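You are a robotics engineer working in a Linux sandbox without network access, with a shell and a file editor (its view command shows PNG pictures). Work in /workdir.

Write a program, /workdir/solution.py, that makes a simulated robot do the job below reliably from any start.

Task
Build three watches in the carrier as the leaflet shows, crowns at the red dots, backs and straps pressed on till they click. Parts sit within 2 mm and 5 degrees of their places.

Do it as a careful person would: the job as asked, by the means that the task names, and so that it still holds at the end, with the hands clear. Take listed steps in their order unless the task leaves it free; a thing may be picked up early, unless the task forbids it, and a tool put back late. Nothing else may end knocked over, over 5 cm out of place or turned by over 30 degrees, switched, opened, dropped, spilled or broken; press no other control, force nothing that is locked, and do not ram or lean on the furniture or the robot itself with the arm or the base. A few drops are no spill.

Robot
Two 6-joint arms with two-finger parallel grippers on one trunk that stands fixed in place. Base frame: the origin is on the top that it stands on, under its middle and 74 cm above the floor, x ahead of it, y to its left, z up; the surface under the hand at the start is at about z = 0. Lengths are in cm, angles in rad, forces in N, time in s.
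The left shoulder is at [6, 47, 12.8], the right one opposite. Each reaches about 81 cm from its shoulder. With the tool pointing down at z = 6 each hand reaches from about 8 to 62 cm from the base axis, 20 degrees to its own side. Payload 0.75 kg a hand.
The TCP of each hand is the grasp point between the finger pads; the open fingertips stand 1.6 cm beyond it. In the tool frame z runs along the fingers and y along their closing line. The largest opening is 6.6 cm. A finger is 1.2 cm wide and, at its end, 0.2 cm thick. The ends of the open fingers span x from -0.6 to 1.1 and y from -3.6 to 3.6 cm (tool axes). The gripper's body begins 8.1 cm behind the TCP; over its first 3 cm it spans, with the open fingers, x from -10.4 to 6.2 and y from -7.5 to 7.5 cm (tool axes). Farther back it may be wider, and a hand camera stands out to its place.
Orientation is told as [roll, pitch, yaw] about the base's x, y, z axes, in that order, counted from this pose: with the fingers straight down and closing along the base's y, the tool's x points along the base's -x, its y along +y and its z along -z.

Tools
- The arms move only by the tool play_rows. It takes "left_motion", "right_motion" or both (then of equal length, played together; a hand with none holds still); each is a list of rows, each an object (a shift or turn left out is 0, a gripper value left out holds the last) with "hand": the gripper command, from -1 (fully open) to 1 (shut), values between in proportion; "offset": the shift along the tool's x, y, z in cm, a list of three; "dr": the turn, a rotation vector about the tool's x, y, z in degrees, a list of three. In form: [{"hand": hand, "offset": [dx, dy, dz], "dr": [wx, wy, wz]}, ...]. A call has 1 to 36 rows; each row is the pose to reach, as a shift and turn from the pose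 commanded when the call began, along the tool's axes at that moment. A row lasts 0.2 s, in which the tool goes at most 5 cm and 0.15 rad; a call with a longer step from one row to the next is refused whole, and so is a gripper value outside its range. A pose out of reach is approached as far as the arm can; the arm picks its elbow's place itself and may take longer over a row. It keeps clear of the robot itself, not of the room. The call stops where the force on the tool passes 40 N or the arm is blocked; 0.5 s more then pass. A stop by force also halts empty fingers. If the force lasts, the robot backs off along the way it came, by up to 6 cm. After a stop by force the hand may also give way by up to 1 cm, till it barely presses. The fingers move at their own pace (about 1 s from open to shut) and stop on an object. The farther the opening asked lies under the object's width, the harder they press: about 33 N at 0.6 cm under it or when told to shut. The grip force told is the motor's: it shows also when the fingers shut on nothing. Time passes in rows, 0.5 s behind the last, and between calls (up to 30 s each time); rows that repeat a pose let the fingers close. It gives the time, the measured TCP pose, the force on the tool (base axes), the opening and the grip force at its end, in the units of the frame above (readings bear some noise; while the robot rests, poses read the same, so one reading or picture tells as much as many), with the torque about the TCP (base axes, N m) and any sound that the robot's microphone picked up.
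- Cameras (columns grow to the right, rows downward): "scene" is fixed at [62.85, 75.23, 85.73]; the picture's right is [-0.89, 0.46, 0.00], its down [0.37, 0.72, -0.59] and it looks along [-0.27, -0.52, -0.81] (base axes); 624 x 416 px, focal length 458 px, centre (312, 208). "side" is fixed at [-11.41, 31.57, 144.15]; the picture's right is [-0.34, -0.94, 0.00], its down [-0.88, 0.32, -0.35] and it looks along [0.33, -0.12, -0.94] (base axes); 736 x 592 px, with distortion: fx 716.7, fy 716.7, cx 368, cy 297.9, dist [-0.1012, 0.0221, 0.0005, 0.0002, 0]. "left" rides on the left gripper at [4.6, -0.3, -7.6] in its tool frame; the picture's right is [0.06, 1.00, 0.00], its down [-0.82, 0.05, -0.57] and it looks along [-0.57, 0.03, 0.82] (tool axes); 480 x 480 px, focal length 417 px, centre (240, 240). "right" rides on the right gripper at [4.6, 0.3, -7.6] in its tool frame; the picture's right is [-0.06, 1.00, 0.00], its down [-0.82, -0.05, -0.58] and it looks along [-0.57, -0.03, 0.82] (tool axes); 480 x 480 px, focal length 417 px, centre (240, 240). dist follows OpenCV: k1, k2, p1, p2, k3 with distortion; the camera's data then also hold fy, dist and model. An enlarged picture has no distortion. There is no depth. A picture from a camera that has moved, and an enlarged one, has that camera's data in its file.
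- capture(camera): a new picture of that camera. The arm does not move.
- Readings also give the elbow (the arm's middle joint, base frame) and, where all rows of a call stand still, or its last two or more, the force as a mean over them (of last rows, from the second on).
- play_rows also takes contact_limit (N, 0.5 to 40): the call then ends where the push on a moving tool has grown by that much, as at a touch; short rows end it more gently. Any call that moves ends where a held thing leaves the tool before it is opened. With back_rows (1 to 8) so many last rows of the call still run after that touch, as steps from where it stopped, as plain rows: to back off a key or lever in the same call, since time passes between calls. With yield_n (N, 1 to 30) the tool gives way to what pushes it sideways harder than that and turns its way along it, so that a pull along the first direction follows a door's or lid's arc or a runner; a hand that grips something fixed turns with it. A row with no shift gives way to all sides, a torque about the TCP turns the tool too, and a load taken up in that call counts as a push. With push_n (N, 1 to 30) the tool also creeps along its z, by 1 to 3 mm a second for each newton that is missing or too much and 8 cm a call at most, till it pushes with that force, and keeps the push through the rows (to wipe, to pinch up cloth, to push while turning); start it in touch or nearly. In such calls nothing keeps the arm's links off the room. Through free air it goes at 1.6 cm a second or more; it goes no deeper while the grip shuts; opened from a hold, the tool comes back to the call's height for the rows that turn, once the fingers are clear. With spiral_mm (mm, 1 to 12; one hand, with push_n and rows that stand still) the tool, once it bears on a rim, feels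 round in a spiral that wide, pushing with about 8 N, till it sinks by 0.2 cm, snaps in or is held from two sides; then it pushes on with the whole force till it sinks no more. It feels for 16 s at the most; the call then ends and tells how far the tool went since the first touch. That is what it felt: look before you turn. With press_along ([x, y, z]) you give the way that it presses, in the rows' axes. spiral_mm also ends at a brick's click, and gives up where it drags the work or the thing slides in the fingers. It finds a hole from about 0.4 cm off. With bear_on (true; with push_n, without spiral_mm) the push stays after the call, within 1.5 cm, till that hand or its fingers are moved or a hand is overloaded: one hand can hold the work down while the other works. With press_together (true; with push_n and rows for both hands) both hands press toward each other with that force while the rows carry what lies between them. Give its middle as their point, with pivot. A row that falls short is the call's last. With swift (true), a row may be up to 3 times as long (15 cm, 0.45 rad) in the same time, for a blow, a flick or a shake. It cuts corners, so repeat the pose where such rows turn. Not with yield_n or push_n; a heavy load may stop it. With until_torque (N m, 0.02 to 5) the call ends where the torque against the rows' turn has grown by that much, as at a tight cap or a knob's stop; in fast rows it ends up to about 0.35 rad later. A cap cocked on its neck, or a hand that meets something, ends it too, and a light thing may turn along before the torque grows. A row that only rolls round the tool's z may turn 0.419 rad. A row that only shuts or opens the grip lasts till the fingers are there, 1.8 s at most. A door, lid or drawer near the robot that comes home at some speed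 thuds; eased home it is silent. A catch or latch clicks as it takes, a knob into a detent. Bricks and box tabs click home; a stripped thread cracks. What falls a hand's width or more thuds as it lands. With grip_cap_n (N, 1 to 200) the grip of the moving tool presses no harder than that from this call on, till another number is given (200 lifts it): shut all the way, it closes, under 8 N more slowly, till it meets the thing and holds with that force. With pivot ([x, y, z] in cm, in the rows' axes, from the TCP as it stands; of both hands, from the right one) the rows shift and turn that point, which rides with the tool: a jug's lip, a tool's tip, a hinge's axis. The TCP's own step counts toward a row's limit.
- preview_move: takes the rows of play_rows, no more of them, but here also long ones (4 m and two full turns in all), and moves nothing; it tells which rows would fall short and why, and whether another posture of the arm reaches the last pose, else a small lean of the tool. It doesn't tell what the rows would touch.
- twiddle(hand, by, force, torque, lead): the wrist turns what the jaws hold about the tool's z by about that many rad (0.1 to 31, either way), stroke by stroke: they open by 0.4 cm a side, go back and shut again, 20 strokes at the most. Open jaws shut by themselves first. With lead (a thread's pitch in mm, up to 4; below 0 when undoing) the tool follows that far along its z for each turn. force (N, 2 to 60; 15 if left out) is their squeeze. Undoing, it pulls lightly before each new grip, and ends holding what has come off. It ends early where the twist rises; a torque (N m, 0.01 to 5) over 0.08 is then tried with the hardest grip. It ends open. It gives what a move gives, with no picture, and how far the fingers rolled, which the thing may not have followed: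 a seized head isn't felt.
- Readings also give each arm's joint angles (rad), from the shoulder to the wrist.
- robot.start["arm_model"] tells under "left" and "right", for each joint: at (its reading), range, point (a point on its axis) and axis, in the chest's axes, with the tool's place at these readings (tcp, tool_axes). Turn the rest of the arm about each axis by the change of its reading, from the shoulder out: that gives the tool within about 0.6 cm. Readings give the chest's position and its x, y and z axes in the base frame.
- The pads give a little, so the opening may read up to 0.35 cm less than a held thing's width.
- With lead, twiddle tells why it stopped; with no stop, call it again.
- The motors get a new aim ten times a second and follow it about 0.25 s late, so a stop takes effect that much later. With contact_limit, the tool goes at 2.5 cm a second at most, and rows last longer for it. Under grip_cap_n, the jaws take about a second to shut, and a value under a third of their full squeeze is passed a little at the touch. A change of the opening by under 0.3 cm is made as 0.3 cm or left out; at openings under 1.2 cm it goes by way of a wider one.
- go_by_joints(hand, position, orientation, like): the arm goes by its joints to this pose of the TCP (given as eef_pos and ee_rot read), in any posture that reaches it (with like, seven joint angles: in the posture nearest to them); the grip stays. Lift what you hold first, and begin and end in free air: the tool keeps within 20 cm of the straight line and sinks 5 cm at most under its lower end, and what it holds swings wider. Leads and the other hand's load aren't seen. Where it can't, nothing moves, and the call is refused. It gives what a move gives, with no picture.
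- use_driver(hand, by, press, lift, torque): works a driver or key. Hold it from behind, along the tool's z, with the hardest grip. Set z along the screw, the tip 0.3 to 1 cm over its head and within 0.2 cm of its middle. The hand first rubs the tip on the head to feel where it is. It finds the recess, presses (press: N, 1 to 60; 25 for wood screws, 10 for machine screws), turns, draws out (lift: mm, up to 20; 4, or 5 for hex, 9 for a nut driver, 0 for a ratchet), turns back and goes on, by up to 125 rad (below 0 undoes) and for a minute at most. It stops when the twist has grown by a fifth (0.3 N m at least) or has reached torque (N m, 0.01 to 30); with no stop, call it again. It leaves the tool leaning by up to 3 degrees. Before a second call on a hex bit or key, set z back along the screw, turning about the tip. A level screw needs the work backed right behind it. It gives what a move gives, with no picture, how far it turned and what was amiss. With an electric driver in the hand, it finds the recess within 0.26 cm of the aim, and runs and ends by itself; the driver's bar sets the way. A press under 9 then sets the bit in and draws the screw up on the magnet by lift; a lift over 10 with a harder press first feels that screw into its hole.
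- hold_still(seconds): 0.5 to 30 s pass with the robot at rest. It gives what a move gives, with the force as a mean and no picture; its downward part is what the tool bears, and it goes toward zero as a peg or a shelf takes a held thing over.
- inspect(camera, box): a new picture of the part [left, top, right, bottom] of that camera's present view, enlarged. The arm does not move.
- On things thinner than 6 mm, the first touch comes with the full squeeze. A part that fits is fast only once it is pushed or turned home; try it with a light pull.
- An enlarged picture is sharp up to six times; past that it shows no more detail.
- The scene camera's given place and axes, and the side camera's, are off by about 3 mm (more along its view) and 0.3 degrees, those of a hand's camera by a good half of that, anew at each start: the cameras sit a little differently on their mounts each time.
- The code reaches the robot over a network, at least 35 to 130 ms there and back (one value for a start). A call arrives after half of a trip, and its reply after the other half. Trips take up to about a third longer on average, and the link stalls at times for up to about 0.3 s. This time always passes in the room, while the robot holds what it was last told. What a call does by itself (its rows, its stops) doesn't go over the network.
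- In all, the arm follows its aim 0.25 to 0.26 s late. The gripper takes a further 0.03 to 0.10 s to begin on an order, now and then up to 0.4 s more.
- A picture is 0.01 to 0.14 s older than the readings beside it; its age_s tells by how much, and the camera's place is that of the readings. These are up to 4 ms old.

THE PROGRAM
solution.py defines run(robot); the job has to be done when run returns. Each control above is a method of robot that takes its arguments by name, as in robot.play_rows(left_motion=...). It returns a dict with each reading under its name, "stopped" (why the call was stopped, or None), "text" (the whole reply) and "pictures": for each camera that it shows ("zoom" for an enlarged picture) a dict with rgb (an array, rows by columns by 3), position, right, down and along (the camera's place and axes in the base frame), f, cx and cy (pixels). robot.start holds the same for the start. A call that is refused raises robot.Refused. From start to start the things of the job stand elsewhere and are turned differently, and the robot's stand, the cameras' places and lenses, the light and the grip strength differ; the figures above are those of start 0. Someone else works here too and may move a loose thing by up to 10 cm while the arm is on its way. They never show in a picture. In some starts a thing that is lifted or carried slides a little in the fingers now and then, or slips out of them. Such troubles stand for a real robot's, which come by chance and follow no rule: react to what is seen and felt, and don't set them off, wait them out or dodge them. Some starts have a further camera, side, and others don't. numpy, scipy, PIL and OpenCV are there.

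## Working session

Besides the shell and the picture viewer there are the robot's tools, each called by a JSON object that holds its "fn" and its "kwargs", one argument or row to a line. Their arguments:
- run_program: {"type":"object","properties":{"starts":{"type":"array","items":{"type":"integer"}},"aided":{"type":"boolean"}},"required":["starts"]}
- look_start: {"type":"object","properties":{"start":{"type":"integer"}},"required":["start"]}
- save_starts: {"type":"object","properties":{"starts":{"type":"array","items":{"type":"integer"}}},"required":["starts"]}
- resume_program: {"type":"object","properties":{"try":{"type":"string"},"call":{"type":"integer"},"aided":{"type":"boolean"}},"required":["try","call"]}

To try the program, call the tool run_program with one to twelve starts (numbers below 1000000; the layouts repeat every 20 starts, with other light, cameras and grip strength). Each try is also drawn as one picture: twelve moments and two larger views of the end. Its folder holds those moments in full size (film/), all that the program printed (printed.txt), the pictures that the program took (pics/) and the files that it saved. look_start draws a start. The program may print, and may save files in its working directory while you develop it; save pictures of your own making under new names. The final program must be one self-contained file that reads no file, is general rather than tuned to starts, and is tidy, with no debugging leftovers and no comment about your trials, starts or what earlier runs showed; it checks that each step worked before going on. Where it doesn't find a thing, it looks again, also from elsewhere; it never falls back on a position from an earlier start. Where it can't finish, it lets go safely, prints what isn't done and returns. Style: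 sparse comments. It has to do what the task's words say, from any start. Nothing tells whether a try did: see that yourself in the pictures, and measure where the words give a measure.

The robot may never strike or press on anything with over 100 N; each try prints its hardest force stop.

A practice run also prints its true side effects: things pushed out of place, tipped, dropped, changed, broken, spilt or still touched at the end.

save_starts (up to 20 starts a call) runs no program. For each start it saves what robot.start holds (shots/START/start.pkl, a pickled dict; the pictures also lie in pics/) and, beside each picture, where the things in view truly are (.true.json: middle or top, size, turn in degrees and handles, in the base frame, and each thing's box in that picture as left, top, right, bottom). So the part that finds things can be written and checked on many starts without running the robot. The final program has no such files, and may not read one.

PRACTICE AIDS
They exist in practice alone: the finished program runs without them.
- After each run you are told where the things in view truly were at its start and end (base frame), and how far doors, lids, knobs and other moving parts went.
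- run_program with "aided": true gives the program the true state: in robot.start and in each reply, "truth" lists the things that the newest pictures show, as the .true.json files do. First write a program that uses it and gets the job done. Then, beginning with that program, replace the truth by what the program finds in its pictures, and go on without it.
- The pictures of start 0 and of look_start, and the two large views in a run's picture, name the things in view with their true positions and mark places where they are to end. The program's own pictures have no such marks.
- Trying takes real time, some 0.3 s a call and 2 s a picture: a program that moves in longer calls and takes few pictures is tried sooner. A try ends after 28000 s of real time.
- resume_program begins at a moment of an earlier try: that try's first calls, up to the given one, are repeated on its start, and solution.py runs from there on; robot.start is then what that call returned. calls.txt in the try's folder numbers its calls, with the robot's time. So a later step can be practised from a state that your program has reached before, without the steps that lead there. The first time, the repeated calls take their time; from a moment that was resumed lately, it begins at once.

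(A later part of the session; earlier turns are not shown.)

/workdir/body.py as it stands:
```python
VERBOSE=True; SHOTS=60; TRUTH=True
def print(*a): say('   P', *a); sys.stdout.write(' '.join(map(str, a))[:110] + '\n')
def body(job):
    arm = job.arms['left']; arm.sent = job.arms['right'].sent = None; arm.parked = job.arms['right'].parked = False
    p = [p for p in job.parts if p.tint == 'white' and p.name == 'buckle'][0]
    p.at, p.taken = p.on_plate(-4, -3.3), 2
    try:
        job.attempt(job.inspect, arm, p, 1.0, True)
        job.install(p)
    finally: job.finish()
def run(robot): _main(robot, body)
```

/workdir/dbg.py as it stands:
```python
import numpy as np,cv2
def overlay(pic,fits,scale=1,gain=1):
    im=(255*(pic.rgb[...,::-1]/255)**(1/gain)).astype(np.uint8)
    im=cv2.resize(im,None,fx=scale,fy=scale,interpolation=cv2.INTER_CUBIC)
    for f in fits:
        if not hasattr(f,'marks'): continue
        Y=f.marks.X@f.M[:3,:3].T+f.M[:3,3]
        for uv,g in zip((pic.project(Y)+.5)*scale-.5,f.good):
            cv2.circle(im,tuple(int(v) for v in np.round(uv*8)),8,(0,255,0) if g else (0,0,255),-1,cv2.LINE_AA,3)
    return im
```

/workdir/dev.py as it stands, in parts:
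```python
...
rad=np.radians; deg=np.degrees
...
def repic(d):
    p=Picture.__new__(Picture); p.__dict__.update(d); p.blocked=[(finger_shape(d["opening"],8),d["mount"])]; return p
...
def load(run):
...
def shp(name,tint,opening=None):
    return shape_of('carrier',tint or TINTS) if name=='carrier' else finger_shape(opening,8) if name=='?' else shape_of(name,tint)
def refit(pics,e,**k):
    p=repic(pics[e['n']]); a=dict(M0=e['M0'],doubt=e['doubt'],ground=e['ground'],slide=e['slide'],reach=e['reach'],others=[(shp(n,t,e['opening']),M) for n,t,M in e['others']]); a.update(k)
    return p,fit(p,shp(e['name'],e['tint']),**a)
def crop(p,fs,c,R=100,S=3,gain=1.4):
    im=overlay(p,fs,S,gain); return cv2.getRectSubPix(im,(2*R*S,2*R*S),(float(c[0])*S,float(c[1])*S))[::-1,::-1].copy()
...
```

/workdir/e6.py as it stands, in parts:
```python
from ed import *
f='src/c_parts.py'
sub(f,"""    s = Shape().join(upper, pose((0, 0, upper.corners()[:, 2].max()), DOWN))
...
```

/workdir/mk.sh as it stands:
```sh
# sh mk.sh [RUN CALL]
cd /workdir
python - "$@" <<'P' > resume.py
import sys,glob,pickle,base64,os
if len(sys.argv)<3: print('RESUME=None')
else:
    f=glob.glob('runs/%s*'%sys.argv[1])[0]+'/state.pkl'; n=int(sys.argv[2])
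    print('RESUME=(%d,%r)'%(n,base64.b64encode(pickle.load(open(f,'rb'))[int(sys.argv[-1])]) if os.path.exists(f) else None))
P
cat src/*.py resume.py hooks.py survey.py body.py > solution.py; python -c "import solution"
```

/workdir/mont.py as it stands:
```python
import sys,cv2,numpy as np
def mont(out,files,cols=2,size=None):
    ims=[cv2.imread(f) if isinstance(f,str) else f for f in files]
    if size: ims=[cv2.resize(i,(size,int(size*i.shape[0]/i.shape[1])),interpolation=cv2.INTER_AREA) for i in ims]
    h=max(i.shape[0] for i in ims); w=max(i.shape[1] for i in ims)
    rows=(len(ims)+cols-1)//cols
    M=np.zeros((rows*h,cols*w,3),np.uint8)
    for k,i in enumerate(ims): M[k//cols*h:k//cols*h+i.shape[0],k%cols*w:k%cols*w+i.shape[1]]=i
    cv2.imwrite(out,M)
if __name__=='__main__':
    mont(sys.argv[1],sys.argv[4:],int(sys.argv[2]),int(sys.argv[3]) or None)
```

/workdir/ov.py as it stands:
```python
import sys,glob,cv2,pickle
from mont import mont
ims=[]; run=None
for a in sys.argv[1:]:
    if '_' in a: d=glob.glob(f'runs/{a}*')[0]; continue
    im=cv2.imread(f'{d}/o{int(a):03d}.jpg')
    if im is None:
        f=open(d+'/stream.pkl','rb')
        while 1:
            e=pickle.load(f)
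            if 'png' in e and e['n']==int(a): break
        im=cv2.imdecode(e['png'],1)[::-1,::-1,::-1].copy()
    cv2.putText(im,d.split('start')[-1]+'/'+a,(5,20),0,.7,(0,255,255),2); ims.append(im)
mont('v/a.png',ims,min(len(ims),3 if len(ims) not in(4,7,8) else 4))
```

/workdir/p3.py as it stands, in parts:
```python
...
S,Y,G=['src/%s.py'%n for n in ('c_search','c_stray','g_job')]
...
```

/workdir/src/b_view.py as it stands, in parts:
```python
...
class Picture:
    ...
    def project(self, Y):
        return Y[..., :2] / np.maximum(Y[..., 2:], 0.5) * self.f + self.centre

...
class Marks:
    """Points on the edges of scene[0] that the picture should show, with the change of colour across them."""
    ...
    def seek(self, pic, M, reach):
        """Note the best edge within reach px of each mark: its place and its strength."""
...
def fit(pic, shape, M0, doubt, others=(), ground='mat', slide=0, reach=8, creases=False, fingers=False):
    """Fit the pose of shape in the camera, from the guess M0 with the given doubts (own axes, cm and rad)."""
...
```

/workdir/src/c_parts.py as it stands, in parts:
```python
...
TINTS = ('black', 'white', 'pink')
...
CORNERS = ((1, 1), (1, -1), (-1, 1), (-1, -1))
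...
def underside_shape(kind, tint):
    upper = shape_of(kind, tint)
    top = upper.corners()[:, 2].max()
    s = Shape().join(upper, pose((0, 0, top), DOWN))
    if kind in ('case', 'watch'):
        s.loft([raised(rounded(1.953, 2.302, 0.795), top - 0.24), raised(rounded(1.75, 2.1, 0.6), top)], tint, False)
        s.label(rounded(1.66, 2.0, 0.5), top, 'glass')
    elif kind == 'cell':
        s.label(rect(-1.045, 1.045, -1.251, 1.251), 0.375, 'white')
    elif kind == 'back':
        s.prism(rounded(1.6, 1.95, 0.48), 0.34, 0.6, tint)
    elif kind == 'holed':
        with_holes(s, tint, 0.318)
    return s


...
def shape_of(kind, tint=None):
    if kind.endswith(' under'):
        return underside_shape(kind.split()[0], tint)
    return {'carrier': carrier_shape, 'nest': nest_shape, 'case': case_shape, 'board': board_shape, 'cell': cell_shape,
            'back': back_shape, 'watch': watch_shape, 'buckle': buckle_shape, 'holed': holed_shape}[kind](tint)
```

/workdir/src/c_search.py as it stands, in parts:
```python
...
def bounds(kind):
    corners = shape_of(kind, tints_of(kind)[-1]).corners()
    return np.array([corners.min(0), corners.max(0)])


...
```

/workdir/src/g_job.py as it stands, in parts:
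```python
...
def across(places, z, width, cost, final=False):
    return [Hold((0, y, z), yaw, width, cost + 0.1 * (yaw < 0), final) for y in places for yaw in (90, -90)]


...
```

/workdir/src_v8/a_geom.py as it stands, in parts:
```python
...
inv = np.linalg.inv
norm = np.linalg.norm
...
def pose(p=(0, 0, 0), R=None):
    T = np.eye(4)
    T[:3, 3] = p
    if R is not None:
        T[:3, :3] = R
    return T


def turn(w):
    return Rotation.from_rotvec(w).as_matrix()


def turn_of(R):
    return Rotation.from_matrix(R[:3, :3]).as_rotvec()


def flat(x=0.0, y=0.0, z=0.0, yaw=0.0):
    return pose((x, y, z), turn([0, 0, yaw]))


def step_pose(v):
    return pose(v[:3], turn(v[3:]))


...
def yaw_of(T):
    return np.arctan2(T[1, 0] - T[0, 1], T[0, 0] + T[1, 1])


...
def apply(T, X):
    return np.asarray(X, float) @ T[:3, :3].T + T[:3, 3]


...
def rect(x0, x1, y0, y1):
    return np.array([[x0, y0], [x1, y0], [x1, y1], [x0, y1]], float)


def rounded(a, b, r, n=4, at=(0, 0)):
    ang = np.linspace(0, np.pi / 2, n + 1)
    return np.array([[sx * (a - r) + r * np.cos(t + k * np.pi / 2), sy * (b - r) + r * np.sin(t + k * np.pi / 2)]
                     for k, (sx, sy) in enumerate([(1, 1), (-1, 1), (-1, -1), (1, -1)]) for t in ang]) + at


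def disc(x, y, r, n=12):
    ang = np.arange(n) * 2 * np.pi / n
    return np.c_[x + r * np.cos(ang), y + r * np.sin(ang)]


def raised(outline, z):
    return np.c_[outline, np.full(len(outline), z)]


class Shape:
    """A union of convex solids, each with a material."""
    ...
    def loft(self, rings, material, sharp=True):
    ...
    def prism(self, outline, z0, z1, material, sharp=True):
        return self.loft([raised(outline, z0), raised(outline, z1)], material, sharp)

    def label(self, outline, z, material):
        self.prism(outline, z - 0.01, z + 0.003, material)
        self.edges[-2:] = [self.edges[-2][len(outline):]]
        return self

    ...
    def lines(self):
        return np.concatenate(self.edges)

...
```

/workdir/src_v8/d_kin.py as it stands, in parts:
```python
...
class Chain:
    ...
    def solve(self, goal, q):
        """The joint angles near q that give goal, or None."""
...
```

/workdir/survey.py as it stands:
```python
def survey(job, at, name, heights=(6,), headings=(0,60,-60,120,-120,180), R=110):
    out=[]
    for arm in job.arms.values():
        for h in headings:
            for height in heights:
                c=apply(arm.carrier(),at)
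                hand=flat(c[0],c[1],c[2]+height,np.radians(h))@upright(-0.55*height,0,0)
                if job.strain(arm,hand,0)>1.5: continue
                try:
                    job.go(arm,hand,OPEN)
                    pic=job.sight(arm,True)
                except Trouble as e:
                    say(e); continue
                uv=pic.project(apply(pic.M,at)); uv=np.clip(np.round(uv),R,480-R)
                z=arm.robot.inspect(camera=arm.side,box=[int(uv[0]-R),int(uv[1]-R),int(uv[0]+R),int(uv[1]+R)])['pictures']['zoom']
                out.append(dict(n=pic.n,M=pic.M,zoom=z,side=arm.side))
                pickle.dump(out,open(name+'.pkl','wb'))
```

View /workdir/v/a.png

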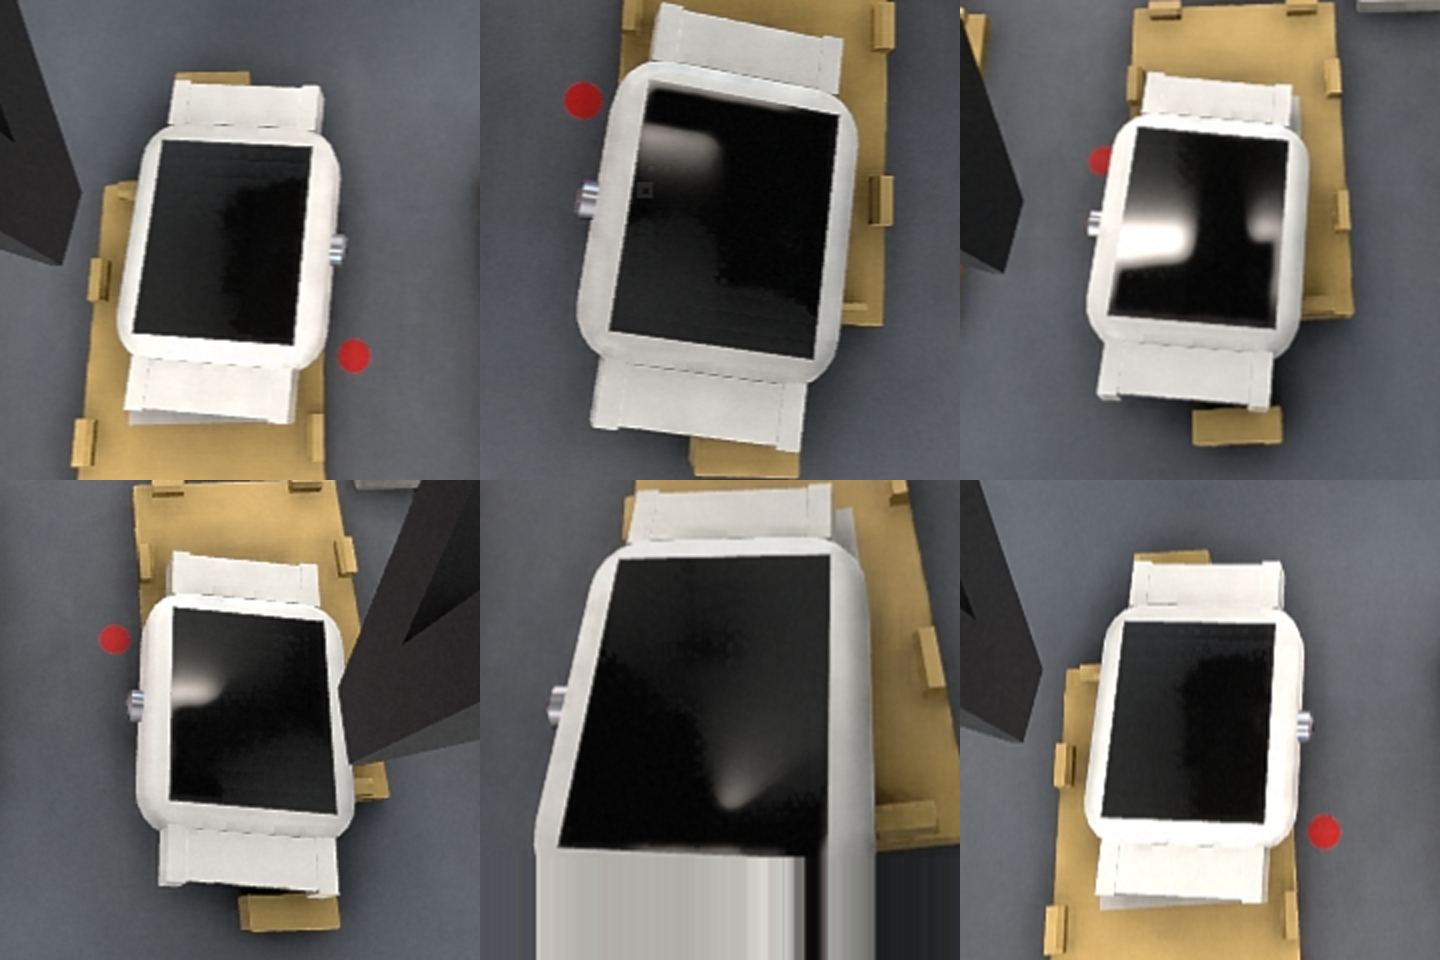

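```bash
cd /workdir && cat > zw.py <<'E'
from dev import *
from types import SimpleNamespace as NS
pics,L=load('057_start127')
def build(p,tint='white'):
    s=Shape()
    top=1.38
    s.loft([raised(rounded(1.953,2.302,0.795),top-1.0),raised(rounded(1.953,2.302,0.795),top-p.h),raised(rounded(1.953-p.i,2.302-p.i,0.795-p.i),top)],tint)
    s.label(rect(-p.a,p.a,-p.b,p.b),top+p.gz,'glass')
    for k in CORNERS: s.prism(rect(1.16,p.w,2.15,p.L)*k,top-0.94,top-p.lz,tint)
    for k in CORNERS[:2]: s.prism(rect(-1.17,1.17,2.2,p.L2)*k,top-0.323,top-p.pz,tint)
    s.loft([np.c_[np.full(12,x),disc(0,top-0.635,0.3)] for x in (-1.93,-2.17)],'other',False)
    return s
par=dict(h=0.24,i=0.2,a=1.55,b=1.9,gz=0.0,w=1.488,L=3.158,lz=0.13,L2=3.105,pz=0.16)
# common pose on the carrier
data=[]
for n in sorted(pics):
    ec=[e for e in L if e['n']==n and e['name']=='carrier']
    if ec and ec[-1]['share']>0.6 and 3<=n<=40:
        data.append((n,repic(pics[n]),ec[-1]['M']))
print([d[0] for d in data])
e=[e for e in L if e['n']==5 and e['name']=='watch under'][-1]
M5=[d for d in data if d[0]==5][0][2]
A=inv(M5)@e['M']; A=flat(*A[:3,3],yaw_of(A)); print(A.round(2))
car=shape_of('carrier',('black','white','pink'))
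Ms=[]
sh=build(NS(**par))
for n,p,M in data:
    f=fit(p,sh,M@A,[.3,.3,.3,.03,.03,.05],p.blocked,'plate',25,8)
    f=fit(p,sh,f.M,[.3,.3,.3,.1,.1,.05],[(car,M)]+p.blocked,'plate',0,5.5)
    B=inv(M)@f.M
    print(n,'%.2f'%f.share,f.count,apply(B,(0,0,0.69)).round(2),deg(turn_of(B@flat(yaw=np.pi))).round(1))
    Ms.append(f.M)
pickle.dump((Ms,),open('zw.pkl','wb'))
def shapefit(par,Ms,keys):
    par=dict(par); x0=np.array([par[k] for k in keys])
    for reach in (5,4,3,2.5):
        sh=build(NS(**par)); D=[]
        for (n,p,Mc),M in zip(data,Ms):
            m=Marks(p,[(sh,M),(car,Mc)]+p.blocked,'plate'); m.seek(p,M,reach); D.append(m)
        for sub in range(2):
            x=np.array([par[k] for k in keys]); E=build(NS(**par)).lines()
            dE=[(build(NS(**{**par,k:par[k]+1e-4})).lines()-E)/1e-4 for k in keys]
            n=len(keys); H=np.zeros((n+6*len(Ms),)*2); g=np.zeros(len(H))
            for i,(m,(nn,p,Mc),M) in enumerate(zip(D,data,Ms)):
                k=m.clarity>2; e,t,ac,f=m.edge[k],m.t[k],m.across[k],m.found[k]
                pt=lambda E:E[e,0]+t[:,None]*(E[e,1]-E[e,0])
                X=pt(E); Y=apply(M,X); r=((f-p.project(Y))*ac).sum(1)
                gg=np.c_[ac,-(ac*Y[:,:2]).sum(1)/Y[:,2]]*(p.f/Y[:,2:])@M[:3,:3]; Jp=np.c_[gg,np.cross(X,gg)]
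                J=np.zeros((len(r),len(H))); J[:,n+6*i:n+6*i+6]=Jp
                for j in range(n): J[:,j]=(gg*pt(dE[j])).sum(1)
                w=1/(1+(r/(0.3*reach))**2); H+=J.T@(J*w[:,None]); g+=J.T@(w*r)
            H[range(n),range(n)]+=1/0.05**2; g[:n]+=(x0-x)/0.05**2; H+=np.eye(len(H))*1e-1
            d=np.linalg.solve(H,g)
            for j,k in enumerate(keys): par[k]+=d[j]
            Ms=[M@step_pose(d[n+6*i:n+6*i+6]) for i,M in enumerate(Ms)]
    print({k:round(float(v),3) for k,v in par.items()})
    return par,Ms
for _ in range(2): par,Ms=shapefit(par,Ms,['h','i','a','b','w','L','L2','lz','pz'])
sh=build(NS(**par)); ims=[]
for (n,p,M),W in zip(data,Ms):
    f=fit(p,sh,W,[.3,.3,.3,.1,.1,.05],[(car,M)]+p.blocked,'plate',0,4); B=inv(M)@f.M
    print(n,'%.2f'%f.share,f.count,apply(B,(0,0,0.69)).round(2),deg(turn_of(B@flat(yaw=np.pi))).round(1))
    if n in (3,4,5,7,8,11): ims.append(crop(p,[f],p.project(apply(f.M,[0,0,.7])),120,2,1.0))
mont('v/a.png',ims,3)
E
python zw.py | tail -45
```

```text
36 0.72 72 [0.64 2.11 0.43] [ 1.8 -1.4 -5.5]
37 0.73 140 [0.59 2.05 0.74] [ 2.1  0.5 -5.7]
38 0.80 97 [0.58 2.09 0.63] [ 1.6  0.3 -5.7]
39 0.81 89 [0.46 2.19 0.28] [ 4.4 -2.8 -5.9]
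40 0.74 69 [0.66 2.1  0.46] [ 1.2 -2.1 -5.6]
{'h': 0.329, 'i': 0.156, 'a': 1.485, 'b': 1.833, 'gz': 0.0, 'w': 1.481, 'L': 3.139, 'lz': 0.146, 'L2': 3.092, 'pz': 0.167}
{'h': 0.336, 'i': 0.149, 'a': 1.484, 'b': 1.832, 'gz': 0.0, 'w': 1.48, 'L': 3.138, 'lz': 0.146, 'L2': 3.091, 'pz': 0.168}
3 1.00 114 [0.59 2.01 0.93] [ 3.3 -4.9 -5.9]
4 1.00 129 [0.58 2.01 0.93] [ 3.3 -4.8 -5.8]
5 1.00 151 [0.59 2.04 0.92] [ 2.8 -4.4 -5.8]
6 1.00 123 [0.57 2.04 0.84] [ 4.2 -5.3 -6.1]
7 0.98 140 [0.58 2.06 0.95] [ 3.  -5.1 -5.8]
8 1.00 119 [0.6  2.05 0.92] [ 2.9 -4.7 -5.8]
9 1.00 119 [0.57 2.09 0.92] [ 2.9 -4.7 -5.9]
10 1.00 126 [0.59 2.02 0.87] [ 3.6 -4.8 -5.9]
11 1.00 115 [0.59 2.01 0.93] [ 3.3 -4.8 -5.9]
12 1.00 129 [0.58 2.01 0.94] [ 3.2 -4.8 -5.9]
13 1.00 143 [0.59 2.04 0.92] [ 2.8 -4.6 -5.9]
14 1.00 124 [0.57 2.04 0.81] [ 4.5 -5.3 -6.1]
15 0.98 140 [0.58 2.07 0.95] [ 3.  -5.1 -5.8]
16 1.00 121 [0.6  2.05 0.91] [ 2.9 -4.8 -5.8]
17 0.62 92 [0.6  2.44 0.89] [-2.3 -3.7 -7.8]
18 1.00 105 [0.59 2.04 0.8 ] [ 4.2 -5.2 -5.9]
19 0.98 140 [0.59 2.06 0.95] [ 3.1 -5.  -5.9]
20 1.00 129 [0.59 2.05 0.9 ] [ 2.9 -4.9 -5.8]
21 1.00 169 [0.55 2.03 0.93] [ 3.  -4.8 -5.9]
22 1.00 122 [0.59 2.04 0.83] [ 4.1 -5.1 -5.9]
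23 0.97 140 [0.58 2.07 0.95] [ 2.9 -5.2 -5.8]
24 1.00 126 [0.6  2.05 0.91] [ 2.8 -4.9 -5.8]
25 1.00 167 [0.58 2.01 0.95] [ 3.  -4.8 -5.9]
26 1.00 162 [0.58 2.01 0.93] [ 3.2 -4.8 -5.9]
27 1.00 163 [0.58 2.02 0.93] [ 3.1 -4.7 -5.9]
28 1.00 118 [0.57 2.03 0.85] [ 4.  -5.4 -6. ]
29 0.97 139 [0.58 2.07 0.94] [ 2.7 -5.1 -5.8]
30 1.00 119 [0.6  2.05 0.92] [ 2.9 -4.7 -5.8]
31 1.00 182 [0.59 2.03 0.93] [ 3.5 -4.8 -5.9]
32 0.83 154 [0.59 2.04 0.93] [ 3.  -4.7 -5.9]
33 0.92 185 [0.58 2.03 0.94] [ 2.3 -3.9 -5.8]
34 1.00 129 [0.59 2.02 0.91] [ 3.3 -4.6 -5.8]
35 1.00 114 [0.59 2.01 0.94] [ 3.2 -4.9 -5.9]
36 1.00 132 [0.58 2.02 0.93] [ 3.4 -4.9 -5.8]
37 1.00 147 [0.59 2.04 0.91] [ 2.7 -4.3 -5.8]
38 1.00 98 [0.57 2.06 0.74] [ 5.2 -5.  -6. ]
39 1.00 114 [0.59 2.01 0.95] [ 3.2 -5.  -5.9]
40 1.00 125 [0.58 2.02 0.92] [ 3.4 -4.9 -5.8]
```

View /workdir/v/a.png

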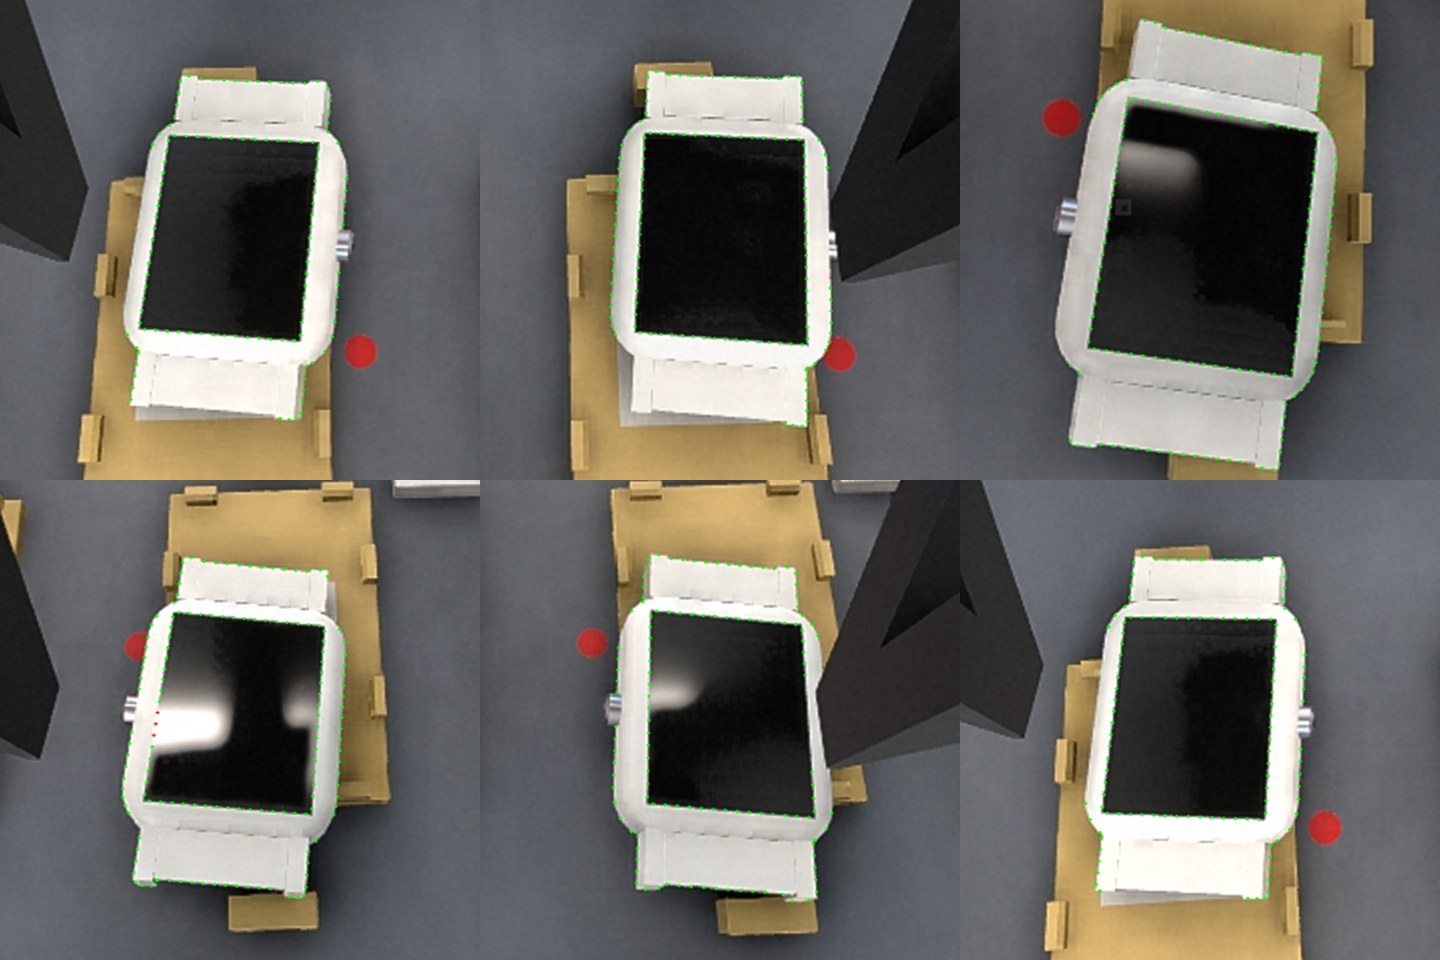

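```bash
cd /workdir && cp -r src src_v9 && cat > e7.py <<'E'
from ed import *
sub('src/c_parts.py',"""raised(rounded(1.75, 2.1, 0.6), top)], tint, False)
        s.label(rounded(1.66, 2.0, 0.5), top, 'glass')""","""raised(rounded(1.8, 2.15, 0.645), top)], tint)
        s.label(rect(-1.484, 1.484, -1.832, 1.832), top, 'glass')""")
E
cat ed.py; python e7.py; cat > zw2.py <<'E'
from dev import *
pics,L=load('057_start127')
car=shape_of('carrier',('black','white','pink'))
A=pose((0.58,2.03,0.93),turn(rad([3.1,-4.8,-5.9])))@flat(yaw=np.pi)@pose((0,0,-0.69))
print(bounds('watch under'),bounds('case under'))
for n in (3,4,5,7,8,9,11,21):
    M=[e for e in L if e['n']==n and e['name']=='carrier'][-1]['M']; p=repic(pics[n])
    for k in ('watch under','watch'):
        f=fit(p,shape_of(k,'white'),M@A,[.3,.3,.3,.1,.1,.05],[(car,M)]+p.blocked,'plate',0,5.5); B=inv(M)@f.M
        print(n,k,'%.2f'%f.share,f.count,f.total,apply(B,(0,0,0.69)).round(2),deg(turn_of(B@flat(yaw=np.pi))).round(1))
E
python zw2.py; grep -n "def bounds" -A6 src/*.py; grep -n "def crown_shows" -A14 src/*.py
```

```text
import re
def sub(f, a, b, n=1):
    s = open(f).read(); assert s.count(a) >= 1, (f, a); assert n != 1 or s.count(a) == 1, (f, a, s.count(a)); open(f, 'w').write(s.replace(a, b))
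def between(f, a, b, new):
    s = open(f).read(); i = s.index(a); j = s.index(b, i) if b else len(s); open(f, 'w').write(s[:i] + new + s[j:])
[[-2.17  -3.158  0.   ]
 [ 1.953  3.158  1.386]] [[-2.17  -3.158  0.   ]
 [ 1.953  3.158  1.053]]
3 watch under 1.00 143 143 [0.6  2.02 0.87] [ 3.3 -5.6 -5.9]
3 watch 0.44 45 105 [0.57 2.02 0.89] [ 3.4 -4.2 -5.8]
4 watch under 1.00 149 149 [0.58 2.02 0.88] [ 3.1 -4.3 -5.9]
4 watch 0.47 46 109 [0.58 2.02 0.99] [ 3.7 -4.3 -5.7]
5 watch under 1.00 190 190 [0.6  2.03 0.86] [ 2.7 -5.  -5.7]
5 watch 0.36 43 136 [0.59 2.05 0.94] [ 2.5 -3.9 -5.6]
7 watch under 0.98 163 166 [0.58 2.05 0.89] [ 3.  -4.6 -5.8]
7 watch 0.61 60 106 [0.57 1.99 1.  ] [ 3.5 -4.5 -5.6]
8 watch under 1.00 132 132 [0.6  2.03 0.85] [ 2.7 -4.9 -5.8]
8 watch 0.40 38 103 [0.58 2.01 0.97] [ 5.9 -4.9 -5.7]
9 watch under 0.99 145 147 [0.57 2.07 0.88] [ 2.9 -3.8 -5.9]
9 watch 0.34 38 130 [0.58 2.01 0.9 ] [ 3.9 -5.  -5.3]
11 watch under 1.00 147 147 [0.59 2.02 0.86] [ 3.2 -5.6 -5.9]
11 watch 0.43 45 107 [0.57 2.02 0.91] [ 3.1 -3.6 -5.8]
21 watch under 1.00 148 148 [0.57 2.03 0.88] [ 3.  -5.  -5.9]
21 watch 0.40 59 148 [0.57 2.06 0.97] [ 0.9 -3.2 -7.5]
src/c_search.py:16:def bounds(kind):
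src/c_search.py-17-    corners = shape_of(kind, tints_of(kind)[-1]).corners()
src/c_search.py-18-    return np.array([corners.min(0), corners.max(0)])
src/c_search.py-19-
src/c_search.py-20-
src/c_search.py-21-@lru_cache(None)
src/c_search.py-22-def pattern(kind, yaw):
src/c_search.py:145:def crown_shows(pic, M):
src/c_search.py-146-    """How much the place of the crown, on a watch at M, differs in colour from the places beside it."""
src/c_search.py-147-    X = np.stack(np.meshgrid([2.08, 2.12, 2.16], np.linspace(-0.2, 0.2, 5), [0.75, 0.85]), -1).reshape(-1, 3)
src/c_search.py-148-    left, middle, right = (pic.sample(pic.project(apply(M, X + [0, y, 0]))) for y in (-0.6, 0, 0.6))
src/c_search.py-149-    return np.minimum(norm(middle - left, axis=1), norm(middle - right, axis=1)).mean()
src/c_search.py-150-
src/c_search.py-151-
src/c_search.py-152-def miscount(pic, scene):
src/c_search.py-153-    """By how much the holed strap scene[0] is to be shifted, where one hole was taken for the next."""
src/c_search.py-154-    uv = pic.project(apply(scene[0][1], np.array([[(x, y, 0.6) for x in (-0.55, 0, 0.55)] for y in 4.875 + 0.7 * np.arange(10)])))
src/c_search.py-155-    seen = (pic.inside(uv, 3) & (cast(pic, scene, uv.reshape(-1, 2), 'mat')[3] == 0).reshape(10, 3)).all(1)
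src/c_search.py-156-    left, middle, right = pic.sample(uv).mean(-1).T
src/c_search.py-157-    holes = np.abs(middle - (left + right) / 2)
src/c_search.py-158-    usual = np.median(holes[2:8][seen[2:8]]) if seen[2:8].any() else 0
src/c_search.py-159-    votes = np.clip(holes / usual - 0.4, -0.4, 0.4) * seen if usual > 10 else np.zeros(10)
```

```bash
cd /workdir && sh mk.sh 054_start127 710 651
```

```text
(no output)
```

{"fn": "resume_program", "kwargs": {
  "try": "054_start127",
  "call": 710,
  "aided": true
}}

```text
start 127: the program ran to its end; ended at 1193 s after 112 calls; force stops 0; side effects: none; picture: runs/058_start127/film.png
truly, at the start (base frame, cm): black watch case middle [9.7, 30.1, 0.5], turned -82.0 degrees; framed main board middle [39.5, 51.6, 1.5], turned -90.0 degrees; silver watch cell middle [31.9, 51.6, 1.5], turned -90.0 degrees; white watch case middle [19.8, 38.5, 0.5], turned -42.0 degrees; framed main board middle [39.5, 44.1, 1.5], turned -90.0 degrees; silver watch cell middle [31.9, 44.1, 1.5], turned -90.0 degrees; pink watch case middle [56.1, 32.2, 0.5], turned -54.0 degrees; framed main board middle [39.5, 36.6, 1.5], turned -90.0 degrees; silver watch cell middle [31.9, 36.6, 1.5], turned -90.0 degrees; black back cover middle [21.3, -27.1, 1.6], turned -95.0 degrees; black buckle strap middle [33.5, -27.6, 1.4], turned -95.0 degrees; black holed strap middle [34.5, -32.3, 1.3], turned -95.0 degrees; white back cover middle [22.6, -12.2, 1.6], turned -95.0 degrees; white buckle strap middle [35.2, -9.3, 1.4], turned -95.0 degrees; white holed strap middle [36.1, -14.0, 1.3], turned -95.0 degrees; pink back cover middle [22.0, -19.7, 1.6], turned -95.0 degrees
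truly, at the end (base frame, cm): black watch case middle [25.0, 17.9, 1.9], turned -90.0 degrees; white watch case middle [25.0, 9.9, 1.9], turned -90.0 degrees; pink watch case middle [25.0, 1.9, 1.9], turned -90.0 degrees; black back cover middle [25.0, 18.1, 2.6], turned -90.0 degrees; black buckle strap middle [18.1, 18.0, 2.2], turned -90.0 degrees; black holed strap middle [34.5, -32.3, 1.3], turned -95.0 degrees; white back cover middle [25.0, 10.1, 2.6], turned -90.0 degrees; white buckle strap middle [18.1, 10.1, 2.2], turned -91.0 degrees; white holed strap middle [36.1, -14.0, 1.3], turned -95.0 degrees; pink back cover middle [25.0, 2.0, 2.6], turned -90.0 degrees; pink buckle strap middle [18.1, 2.0, 2.2], turned -90.0 degrees; pink holed strap middle [35.3, -23.2, 1.3], turned -95.0 degrees; board rest middle [35.7, 44.1, 0.7], turned -90.0 degrees; strap rest middle [30.4, -20.4, 0.7], turned -95.0 degrees
not done: holed strap of the pink watch, holed strap of the black watch, holed strap of the white watch
real 222.14704275131226
```

```bash
cd /workdir && grep -v "  fit p\|strays\|pair p\|fingers\|  press" runs/058_start127/log.txt | cut -c1-150 | head -60
```

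```text
[1010 c718]  seen p1 buckle [-3.95 -0.95 -0.88] [ 0.3  0.2 -0.4] away
[1021 c724]   EXAMINED p4 watch under [26.86  8.87  2.19 84.28] t6
[1021 c724] FOUND case of the white watch [  0.66   2.06   0.18 174.09] p4
[1046 c732]   servo True p6 [0.03 0.03 0.06] [-0.   0.   0.2] r 42
[1052 c738]   servo False p9 [-0.09 -0.04  0.19] [0.1 0.  0.1] r 42
[1055 c740]  picked case of the white watch left heading 90 lean 28 opening 3.88 10.1 [ 0.04 -0.    0.1 ] [0. 0. 0.]
[1076 c749]   TURNED case of the white watch p10
[1076 c753]   TRUTH case black [25.0, 17.9, 1.9] y-90.0 t0; white [35.6, 13.9, 1.5] y90.0 t0; pink [25.0, 1.9, 1.9] y-90.0 t0 trail [[35.0, 14.0]]
[1089 c759]   EXAMINED p13 watch [35.3  13.53  1.65 89.2 ] t0
[1089 c759] FOUND case of the white watch [ -3.78  10.58  -0.32 179.53] p13
[1108 c765]   servo True p15 [ 0.04  0.02 -0.18] [0.6 0.2 0.2] r 45
[1110 c767]   servo True p16 [ 0.05 -0.06 -0.05] [ 0.1 -0.1 -0.1] r 45
[1114 c769]  picked case of the white watch left heading -0 lean 0 opening 4.55 9.0 [-0.06 -0.   -0.05] [-0.   0.1  0. ]
[1125 c774]   servo True p18 [-0.03  0.05 -0.11] [-0.2  0.  -0.3] r 42
[1130 c780]   servo True p21 [-0.02 -0.05  0.1 ] [-1.5 -0.2 -0.3] r 42
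[1135 c784]  seen p22 case [ 0.03 -0.04  0.01] [-0.1  0.7 -0.1] True
[1135 c784]  put seat
[1146 c789]   servo True p24 [-0.09 -0.02  0.08] [ 0.1 -0.1 -0.2] r 36
[1148 c791]   servo True p25 [-0.02  0.03 -0.04] [ 0.2 -0.1  0.1] r 36
[1151 c793]  picked buckle strap of the white watch left heading 90 lean 0 opening 2.13 8.5 [-0.02 -0.   -0.04] [ 0.   0.1 -0. ]
[1158 c799]   servo True p27 [-0.01 -0.07 -0.06] [ 0.2 -0.1  0.2] r 40
[1160 c801]   servo True p28 [-0.07  0.12  0.01] [ 0.3 -0.2 -0.6] r 40
[1165 c805]  seen p29 buckle [0.01 0.01 0.15] [ 1.3  0.3 -0.4] True
[1165 c805]  put seat
[1175 c812]   servo True p32 [-0.04 -0.01 -0.02] [-0.6 -0.1 -0.3] r 42
[1183 c817]    EVENT  ['heard: snap']
[1188 c821]  ALONG p33 buckle white [-0.  0.  0.] [0. 0. 0.] case [-0.03  0.    0.  ] [-0.   0.   0.2] True
[1188 c821] INSTALL buckle strap of the white watch True real 219 MB 144
[1193 c822]    P not done: holed strap of the pink watch, holed strap of the black watch, holed strap of the white watch
[1193 c822]    P real 222.14704275131226
```

View /workdir/runs/058_start127/film.png

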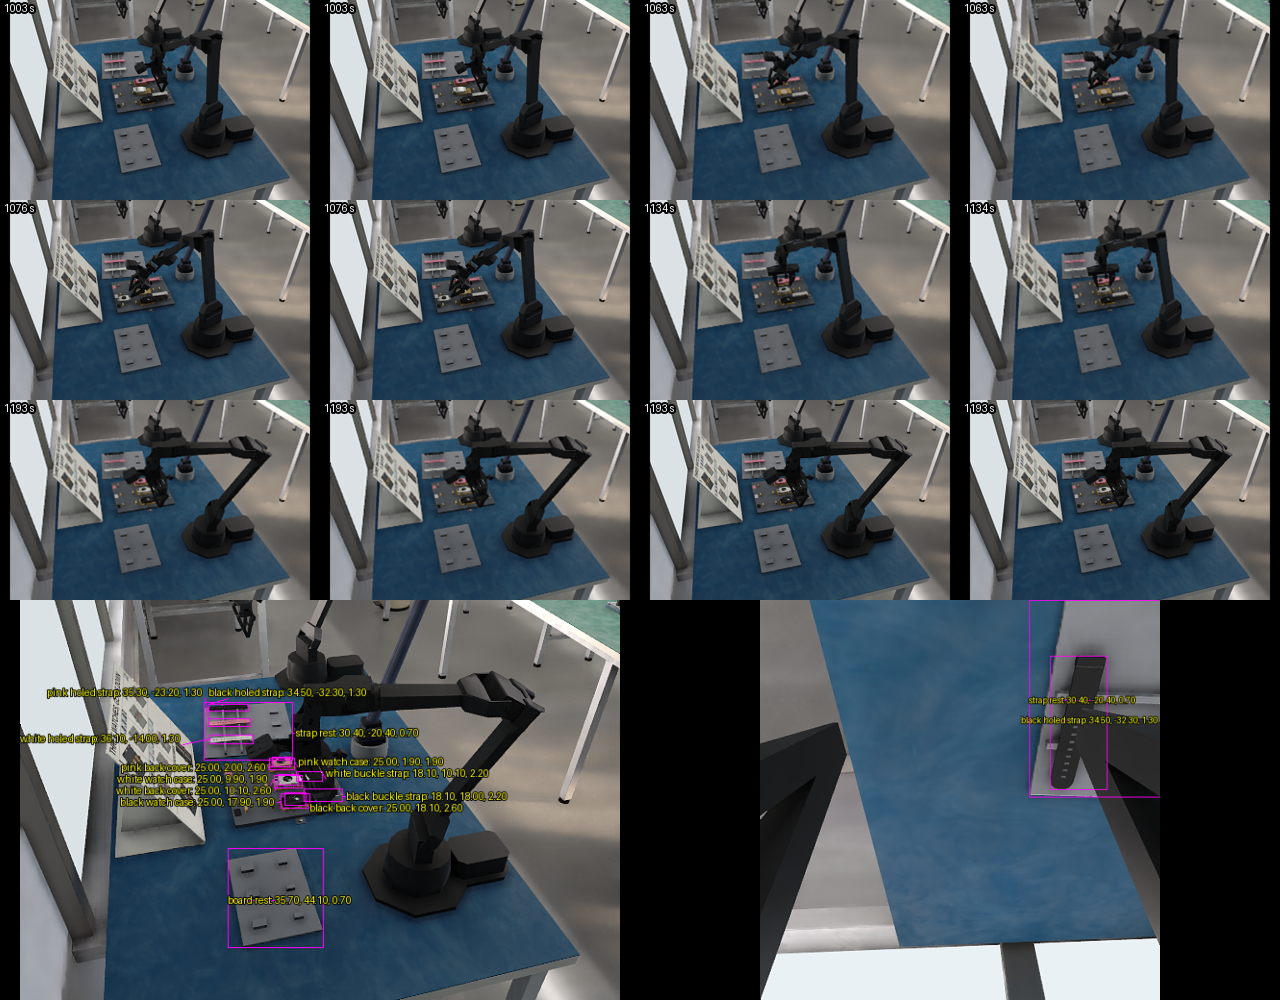

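```bash
cd /workdir && cat yf.py; cat > zx.py <<'E'
from dev import *
import sys
rows=[]
for s in sys.argv[1:]:
    pics,L=load('054_start'+s)
    seen=set()
    for e in L:
        if e['name']!='case' or e['n'] in seen or 'others' not in e: continue
        backs=[k for k,(n,t,M) in enumerate(e['others']) if n=='back' and norm(M[:3,3]-e['M0'][:3,3])<0.83]
        if not backs: continue
        seen.add(e['n'])
        p=repic(pics[e['n']]); o=[(shp(n,t,e['opening']),M) for k,(n,t,M) in enumerate(e['others']) if k not in backs]
        f=fit(p,shape_of('watch',e['tint']),e['M0'],e['doubt'],o,'plate',8,5.5)
        rows.append((e['tint'],f.share,f.count,f.total,s,e['n'],norm((inv(e['M0'])@f.M)[:2,3]),e['share']))
for t in TINTS:
    r=[x for x in rows if x[0]==t]; a=np.array([x[1] for x in r])
    print(t,len(r),np.percentile(a,[0,5,25,50]).round(2),'shift',np.percentile([x[6] for x in r],[50,95,100]).round(2))
print([(x[0],round(x[1],2),*x[2:6],round(x[7],2)) for x in sorted(rows,key=lambda x:x[1])[:8]])
E
(python zx.py 120 121 122 123 124 > o1.txt &  python zx.py 125 126 128 129 > o2.txt; wait); cat o1.txt o2.txt
```

```text
from dev import *
E=pickle.load(open('laid.pkl','rb')); ims=[]
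for kind in sys.argv[1].split(','):
    R=pickle.load(open('ye_%s.pkl'%kind,'rb')); st=Counter(); seen=set()
    for e in E:
        for r in R.get((e['run'],e['n']),()):
            ts=[t for t in e['things'] if t['kind']==kind]
            if not r['acc']: continue
            near=[t for t in ts if norm(r['T'][:2,3]-t['xy'])<(4.5 if kind=='case' else 3.0)]
            if any(abs(wrap(yaw_of(r['T'])-rad(t['yaw'])))<.25 and r['tint']==t['tint'] for t in near): continue
            x,y=r['T'][:2,3]
            why='tint' if any(abs(wrap(yaw_of(r['T'])-rad(t['yaw'])))<.25 for t in near) else 'yaw' if near else 'leaflet' if x>52 and abs(y)<40 else 'carrier' if abs(y)<15 else 'other'
            st[why]+=1
            if why in('tint','yaw','other') and st[why]<=int(sys.argv[2]):
                p=repic(e['pic']); S=2; im=cv2.resize((255*(p.rgb[...,::-1]/255)**0.8).astype(np.uint8),None,fx=S,fy=S,interpolation=cv2.INTER_CUBIC)
                Y=apply(r['M'],bounds(kind).mean(0)); c=p.project(Y); m=Marks(p,[(shape_of(kind,r['tint']),r['M'])]+p.blocked,'tray')
                for uv in p.project(apply(r['M'],m.X)): cv2.circle(im,tuple(np.int32(((uv+.5)*S-.5)*8)),6,(0,255,255),-1,cv2.LINE_AA,3)
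                q=int(S*norm(np.ptp(bounds(kind),axis=0))*.8*p.f/Y[2])
                im=cv2.resize(cv2.getRectSubPix(im,(2*q,2*q),tuple(map(float,c*S)))[::-1,::-1],(240,240),interpolation=cv2.INTER_AREA); cv2.putText(im,'%s %s %s'%(why,r['tint'],e['run'][9:]),(5,18),0,.55,(0,0,255),2); ims.append(im)
    print(kind,st)
mont('v/a.png',ims,8)
black 5 [0.88 0.88 0.89 0.9 ] shift [0.05 0.1  0.11]
white 5 [0.92 0.93 0.96 0.98] shift [0.03 0.07 0.07]
pink 5 [0.94 0.94 0.95 0.95] shift [0.04 0.09 0.1 ]
[('black', np.float64(0.88), 85, 109, '124', 219, np.float64(0.83)), ('black', np.float64(0.89), 85, 107, '120', 182, np.float64(0.81)), ('black', np.float64(0.9), 89, 110, '122', 207, np.float64(0.83)), ('black', np.float64(0.9), 86, 108, '121', 242, np.float64(0.83)), ('black', np.float64(0.92), 95, 106, '123', 261, np.float64(0.89)), ('white', np.float64(0.92), 133, 155, '120', 204, np.float64(0.84)), ('pink', np.float64(0.94), 137, 151, '123', 247, np.float64(0.9)), ('pink', np.float64(0.95), 138, 150, '121', 231, np.float64(0.89))]
black 4 [0.8  0.81 0.84 0.85] shift [0.04 0.08 0.08]
white 4 [0.95 0.95 0.96 0.96] shift [0.02 0.04 0.04]
pink 4 [0.93 0.93 0.94 0.95] shift [0.01 0.08 0.09]
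[('black', np.float64(0.8), 80, 114, '125', 207, np.float64(0.61)), ('black', np.float64(0.85), 79, 111, '129', 219, np.float64(0.72)), ('black', np.float64(0.85), 81, 112, '126', 222, np.float64(0.73)), ('pink', np.float64(0.93), 135, 149, '129', 195, np.float64(0.86)), ('pink', np.float64(0.95), 137, 149, '125', 187, np.float64(0.91)), ('pink', np.float64(0.95), 137, 150, '128', 248, np.float64(0.88)), ('white', np.float64(0.95), 138, 149, '128', 271, np.float64(0.9)), ('black', np.float64(0.95), 95, 103, '128', 259, np.float64(0.92))]
```

```bash
cd /workdir && cat > zx.py <<'E'
from dev import *
rows=[]
for s in range(120,130):
    for l in open('runs/054_start%d/log.txt'%s):
        w=l.split()
        if 'fit' in w and 'watch' in w and 'under' not in w:
            i=w.index('share'); rows.append((float(w[i+1]),int(w[i+3]),s,w[i-2]))
rows.sort(); print(len(rows),rows[:25])
E
python zx.py
```

```text
354 [(0.0, 0, 120, 'p223'), (0.0, 0, 120, 'p223'), (0.0, 0, 120, 'p274'), (0.0, 0, 120, 'p274'), (0.0, 0, 122, 'p244'), (0.0, 0, 122, 'p244'), (0.0, 0, 122, 'p285'), (0.0, 0, 122, 'p285'), (0.0, 0, 125, 'p238'), (0.0, 0, 125, 'p238'), (0.0, 0, 125, 'p278'), (0.0, 0, 125, 'p278'), (0.0, 0, 126, 'p271'), (0.0, 0, 126, 'p271'), (0.0, 0, 126, 'p320'), (0.0, 0, 126, 'p320'), (0.0, 0, 127, 'p224'), (0.0, 0, 127, 'p224'), (0.0, 0, 127, 'p354'), (0.0, 0, 127, 'p412'), (0.0, 0, 127, 'p412'), (0.0, 0, 127, 'p567'), (0.0, 0, 129, 'p254'), (0.0, 0, 129, 'p254'), (0.04, 1, 127, 'p365')]
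```

```bash
cd /workdir && cat > zx.py <<'E'
from dev import *
rows=[]
for s in (120,121,122,123,124,125,126,128,129):
    pics,L=load('054_start%d'%s); seen=set()
    for e in L:
        if e['name']=='watch' and 'others' in e and e['share']<0.75 and e['n'] not in seen:
            seen.add(e['n']); p,f=refit(pics,e); rows.append((round(float(f.share),2),f.count,f.total,s,e['n'],e['tint']))
rows.sort(); print(len(rows),rows)
E
python zx.py
```

```text
59 [(0.0, 0, 0, 120, 223, 'black'), (0.0, 0, 0, 120, 274, 'black'), (0.0, 0, 0, 122, 244, 'black'), (0.0, 0, 0, 122, 285, 'black'), (0.0, 0, 0, 125, 238, 'black'), (0.0, 0, 0, 125, 278, 'black'), (0.0, 0, 0, 126, 271, 'black'), (0.0, 0, 0, 126, 320, 'black'), (0.0, 0, 0, 129, 254, 'black'), (0.19, 13, 72, 128, 279, 'pink'), (0.24, 17, 73, 123, 307, 'white'), (0.42, 12, 24, 126, 281, 'black'), (0.46, 18, 52, 124, 311, 'black'), (0.48, 15, 49, 126, 350, 'black'), (0.48, 16, 45, 126, 347, 'black'), (0.49, 14, 45, 129, 324, 'black'), (0.52, 19, 53, 125, 350, 'black'), (0.53, 19, 52, 124, 328, 'black'), (0.54, 17, 44, 129, 321, 'black'), (0.54, 26, 47, 129, 261, 'black'), (0.55, 4, 8, 129, 296, 'black'), (0.56, 17, 44, 125, 363, 'black'), (0.57, 23, 56, 120, 284, 'black'), (0.58, 19, 51, 122, 297, 'black'), (0.58, 21, 53, 120, 304, 'black'), (0.59, 17, 44, 122, 314, 'black'), (0.6, 26, 43, 124, 299, 'black'), (0.61, 26, 61, 126, 284, 'black'), (0.62, 22, 46, 122, 317, 'black'), (0.63, 27, 59, 129, 307, 'black'), (0.63, 28, 44, 122, 251, 'black'), (0.63, 29, 43, 120, 266, 'pink'), (0.64, 24, 53, 120, 307, 'black'), (0.64, 41, 66, 124, 253, 'black'), (0.65, 22, 39, 128, 366, 'black'), (0.65, 30, 64, 122, 254, 'black'), (0.65, 36, 54, 124, 261, 'black'), (0.65, 37, 69, 126, 351, 'pink'), (0.66, 29, 62, 129, 264, 'black'), (0.67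, 24, 52, 123, 366, 'black'), (0.67, 30, 58, 126, 333, 'black'), (0.67, 32, 46, 122, 312, 'white'), (0.68, 21, 30, 123, 350, 'black'), (0.68, 30, 62, 121, 278, 'black'), (0.68, 31, 58, 120, 308, 'pink'), (0.68, 32, 63, 120, 234, 'black'), (0.68, 36, 71, 124, 264, 'black'), (0.69, 29, 43, 128, 283, 'pink'), (0.69, 32, 59, 124, 325, 'black'), (0.69, 34, 67, 125, 248, 'black'), (0.69, 41, 72, 122, 316, 'white'), (0.7, 39, 73, 129, 288, 'pink'), (0.71, 34, 48, 128, 306, 'black'), (0.71, 35, 48, 129, 319, 'white'), (0.71, 60, 93, 124, 243, 'pink'), (0.72, 30, 54, 121, 331, 'black'), (0.72, 35, 68, 123, 296, 'black'), (0.72, 38, 50, 120, 212, 'pink'), (0.73, 36, 50, 126, 328, 'black')]
```

```bash
cd /workdir && grep -h "p279 \|p280 " runs/054_start128/log.txt | cut -c1-140; grep -h "p307 \|p308 " runs/054_start123/log.txt | cut -c1-140; python ov.py 054_start128 279 054_start123 307
```

```text
[1005 c707]     fit p279 carrier share 0.89 n 288 err 0.63 moved [0.05 0.03 0.02] [0.1 0.1 0.1]
[1005 c707]     fit p279 watch share 0.19 n 13 err 0.80 moved [ 0.01 -0.01 -0.  ] [-0.   0.   0.3]
[1005 c707]     fit p279 watch share 0.99 n 73 err 0.35 moved [-0.11  0.41  0.12] [0.6 2.9 4.1]
[1005 c707]  seen p279 case [-0.08  0.45  0.12] [0.6 2.9 4. ] False
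[1005 c707]     fit p279 buckle share 0.82 n 120 err 0.26 moved [0.05 0.01 0.05] [ 2.1  0.  -0.1]
[1005 c707]  seen p279 buckle [ 0.04 -0.5   0.09] [ 1.4 -3.2 -3.9] False
[1008 c709]     fit p280 carrier share 0.85 n 230 err 0.50 moved [ 0.03 -0.01  0.02] [ 0.6  0.1 -0.1]
[1008 c709]     fit p280 carrier share 0.85 n 228 err 0.49 moved [ 0. -0.  0.] [0. 0. 0.]
[1055 c750]     fit p307 carrier share 0.92 n 336 err 0.38 moved [-0.    0.26 -0.11] [0.4 0.1 0. ]
[1055 c750]     fit p307 watch share 0.24 n 17 err 0.68 moved [-0.04 -0.01 -0.  ] [-0.  -0.   0.4]
[1055 c750]     fit p307 watch share 0.96 n 68 err 0.61 moved [-0.14  0.33  0.11] [-0.3  2.2  2. ]
[1055 c750]  seen p307 case [-0.16  0.37  0.11] [-0.3  2.2  1.9] False
[1055 c750]     fit p307 buckle share 1.00 n 140 err 0.15 moved [-0.06 -0.16  0.05] [ 1.5 -0.4 -0.4]
[1055 c750]  seen p307 buckle [ 0.02 -0.5   0.05] [ 2.1 -2.4 -2.2] False
[1058 c752]     fit p308 carrier share 0.97 n 209 err 0.28 moved [0.13 0.2  0.01] [ 0.2 -0.1  0. ]
[1058 c752]     fit p308 carrier share 0.96 n 210 err 0.30 moved [ 0. -0. -0.] [ 0. -0.  0.]
```

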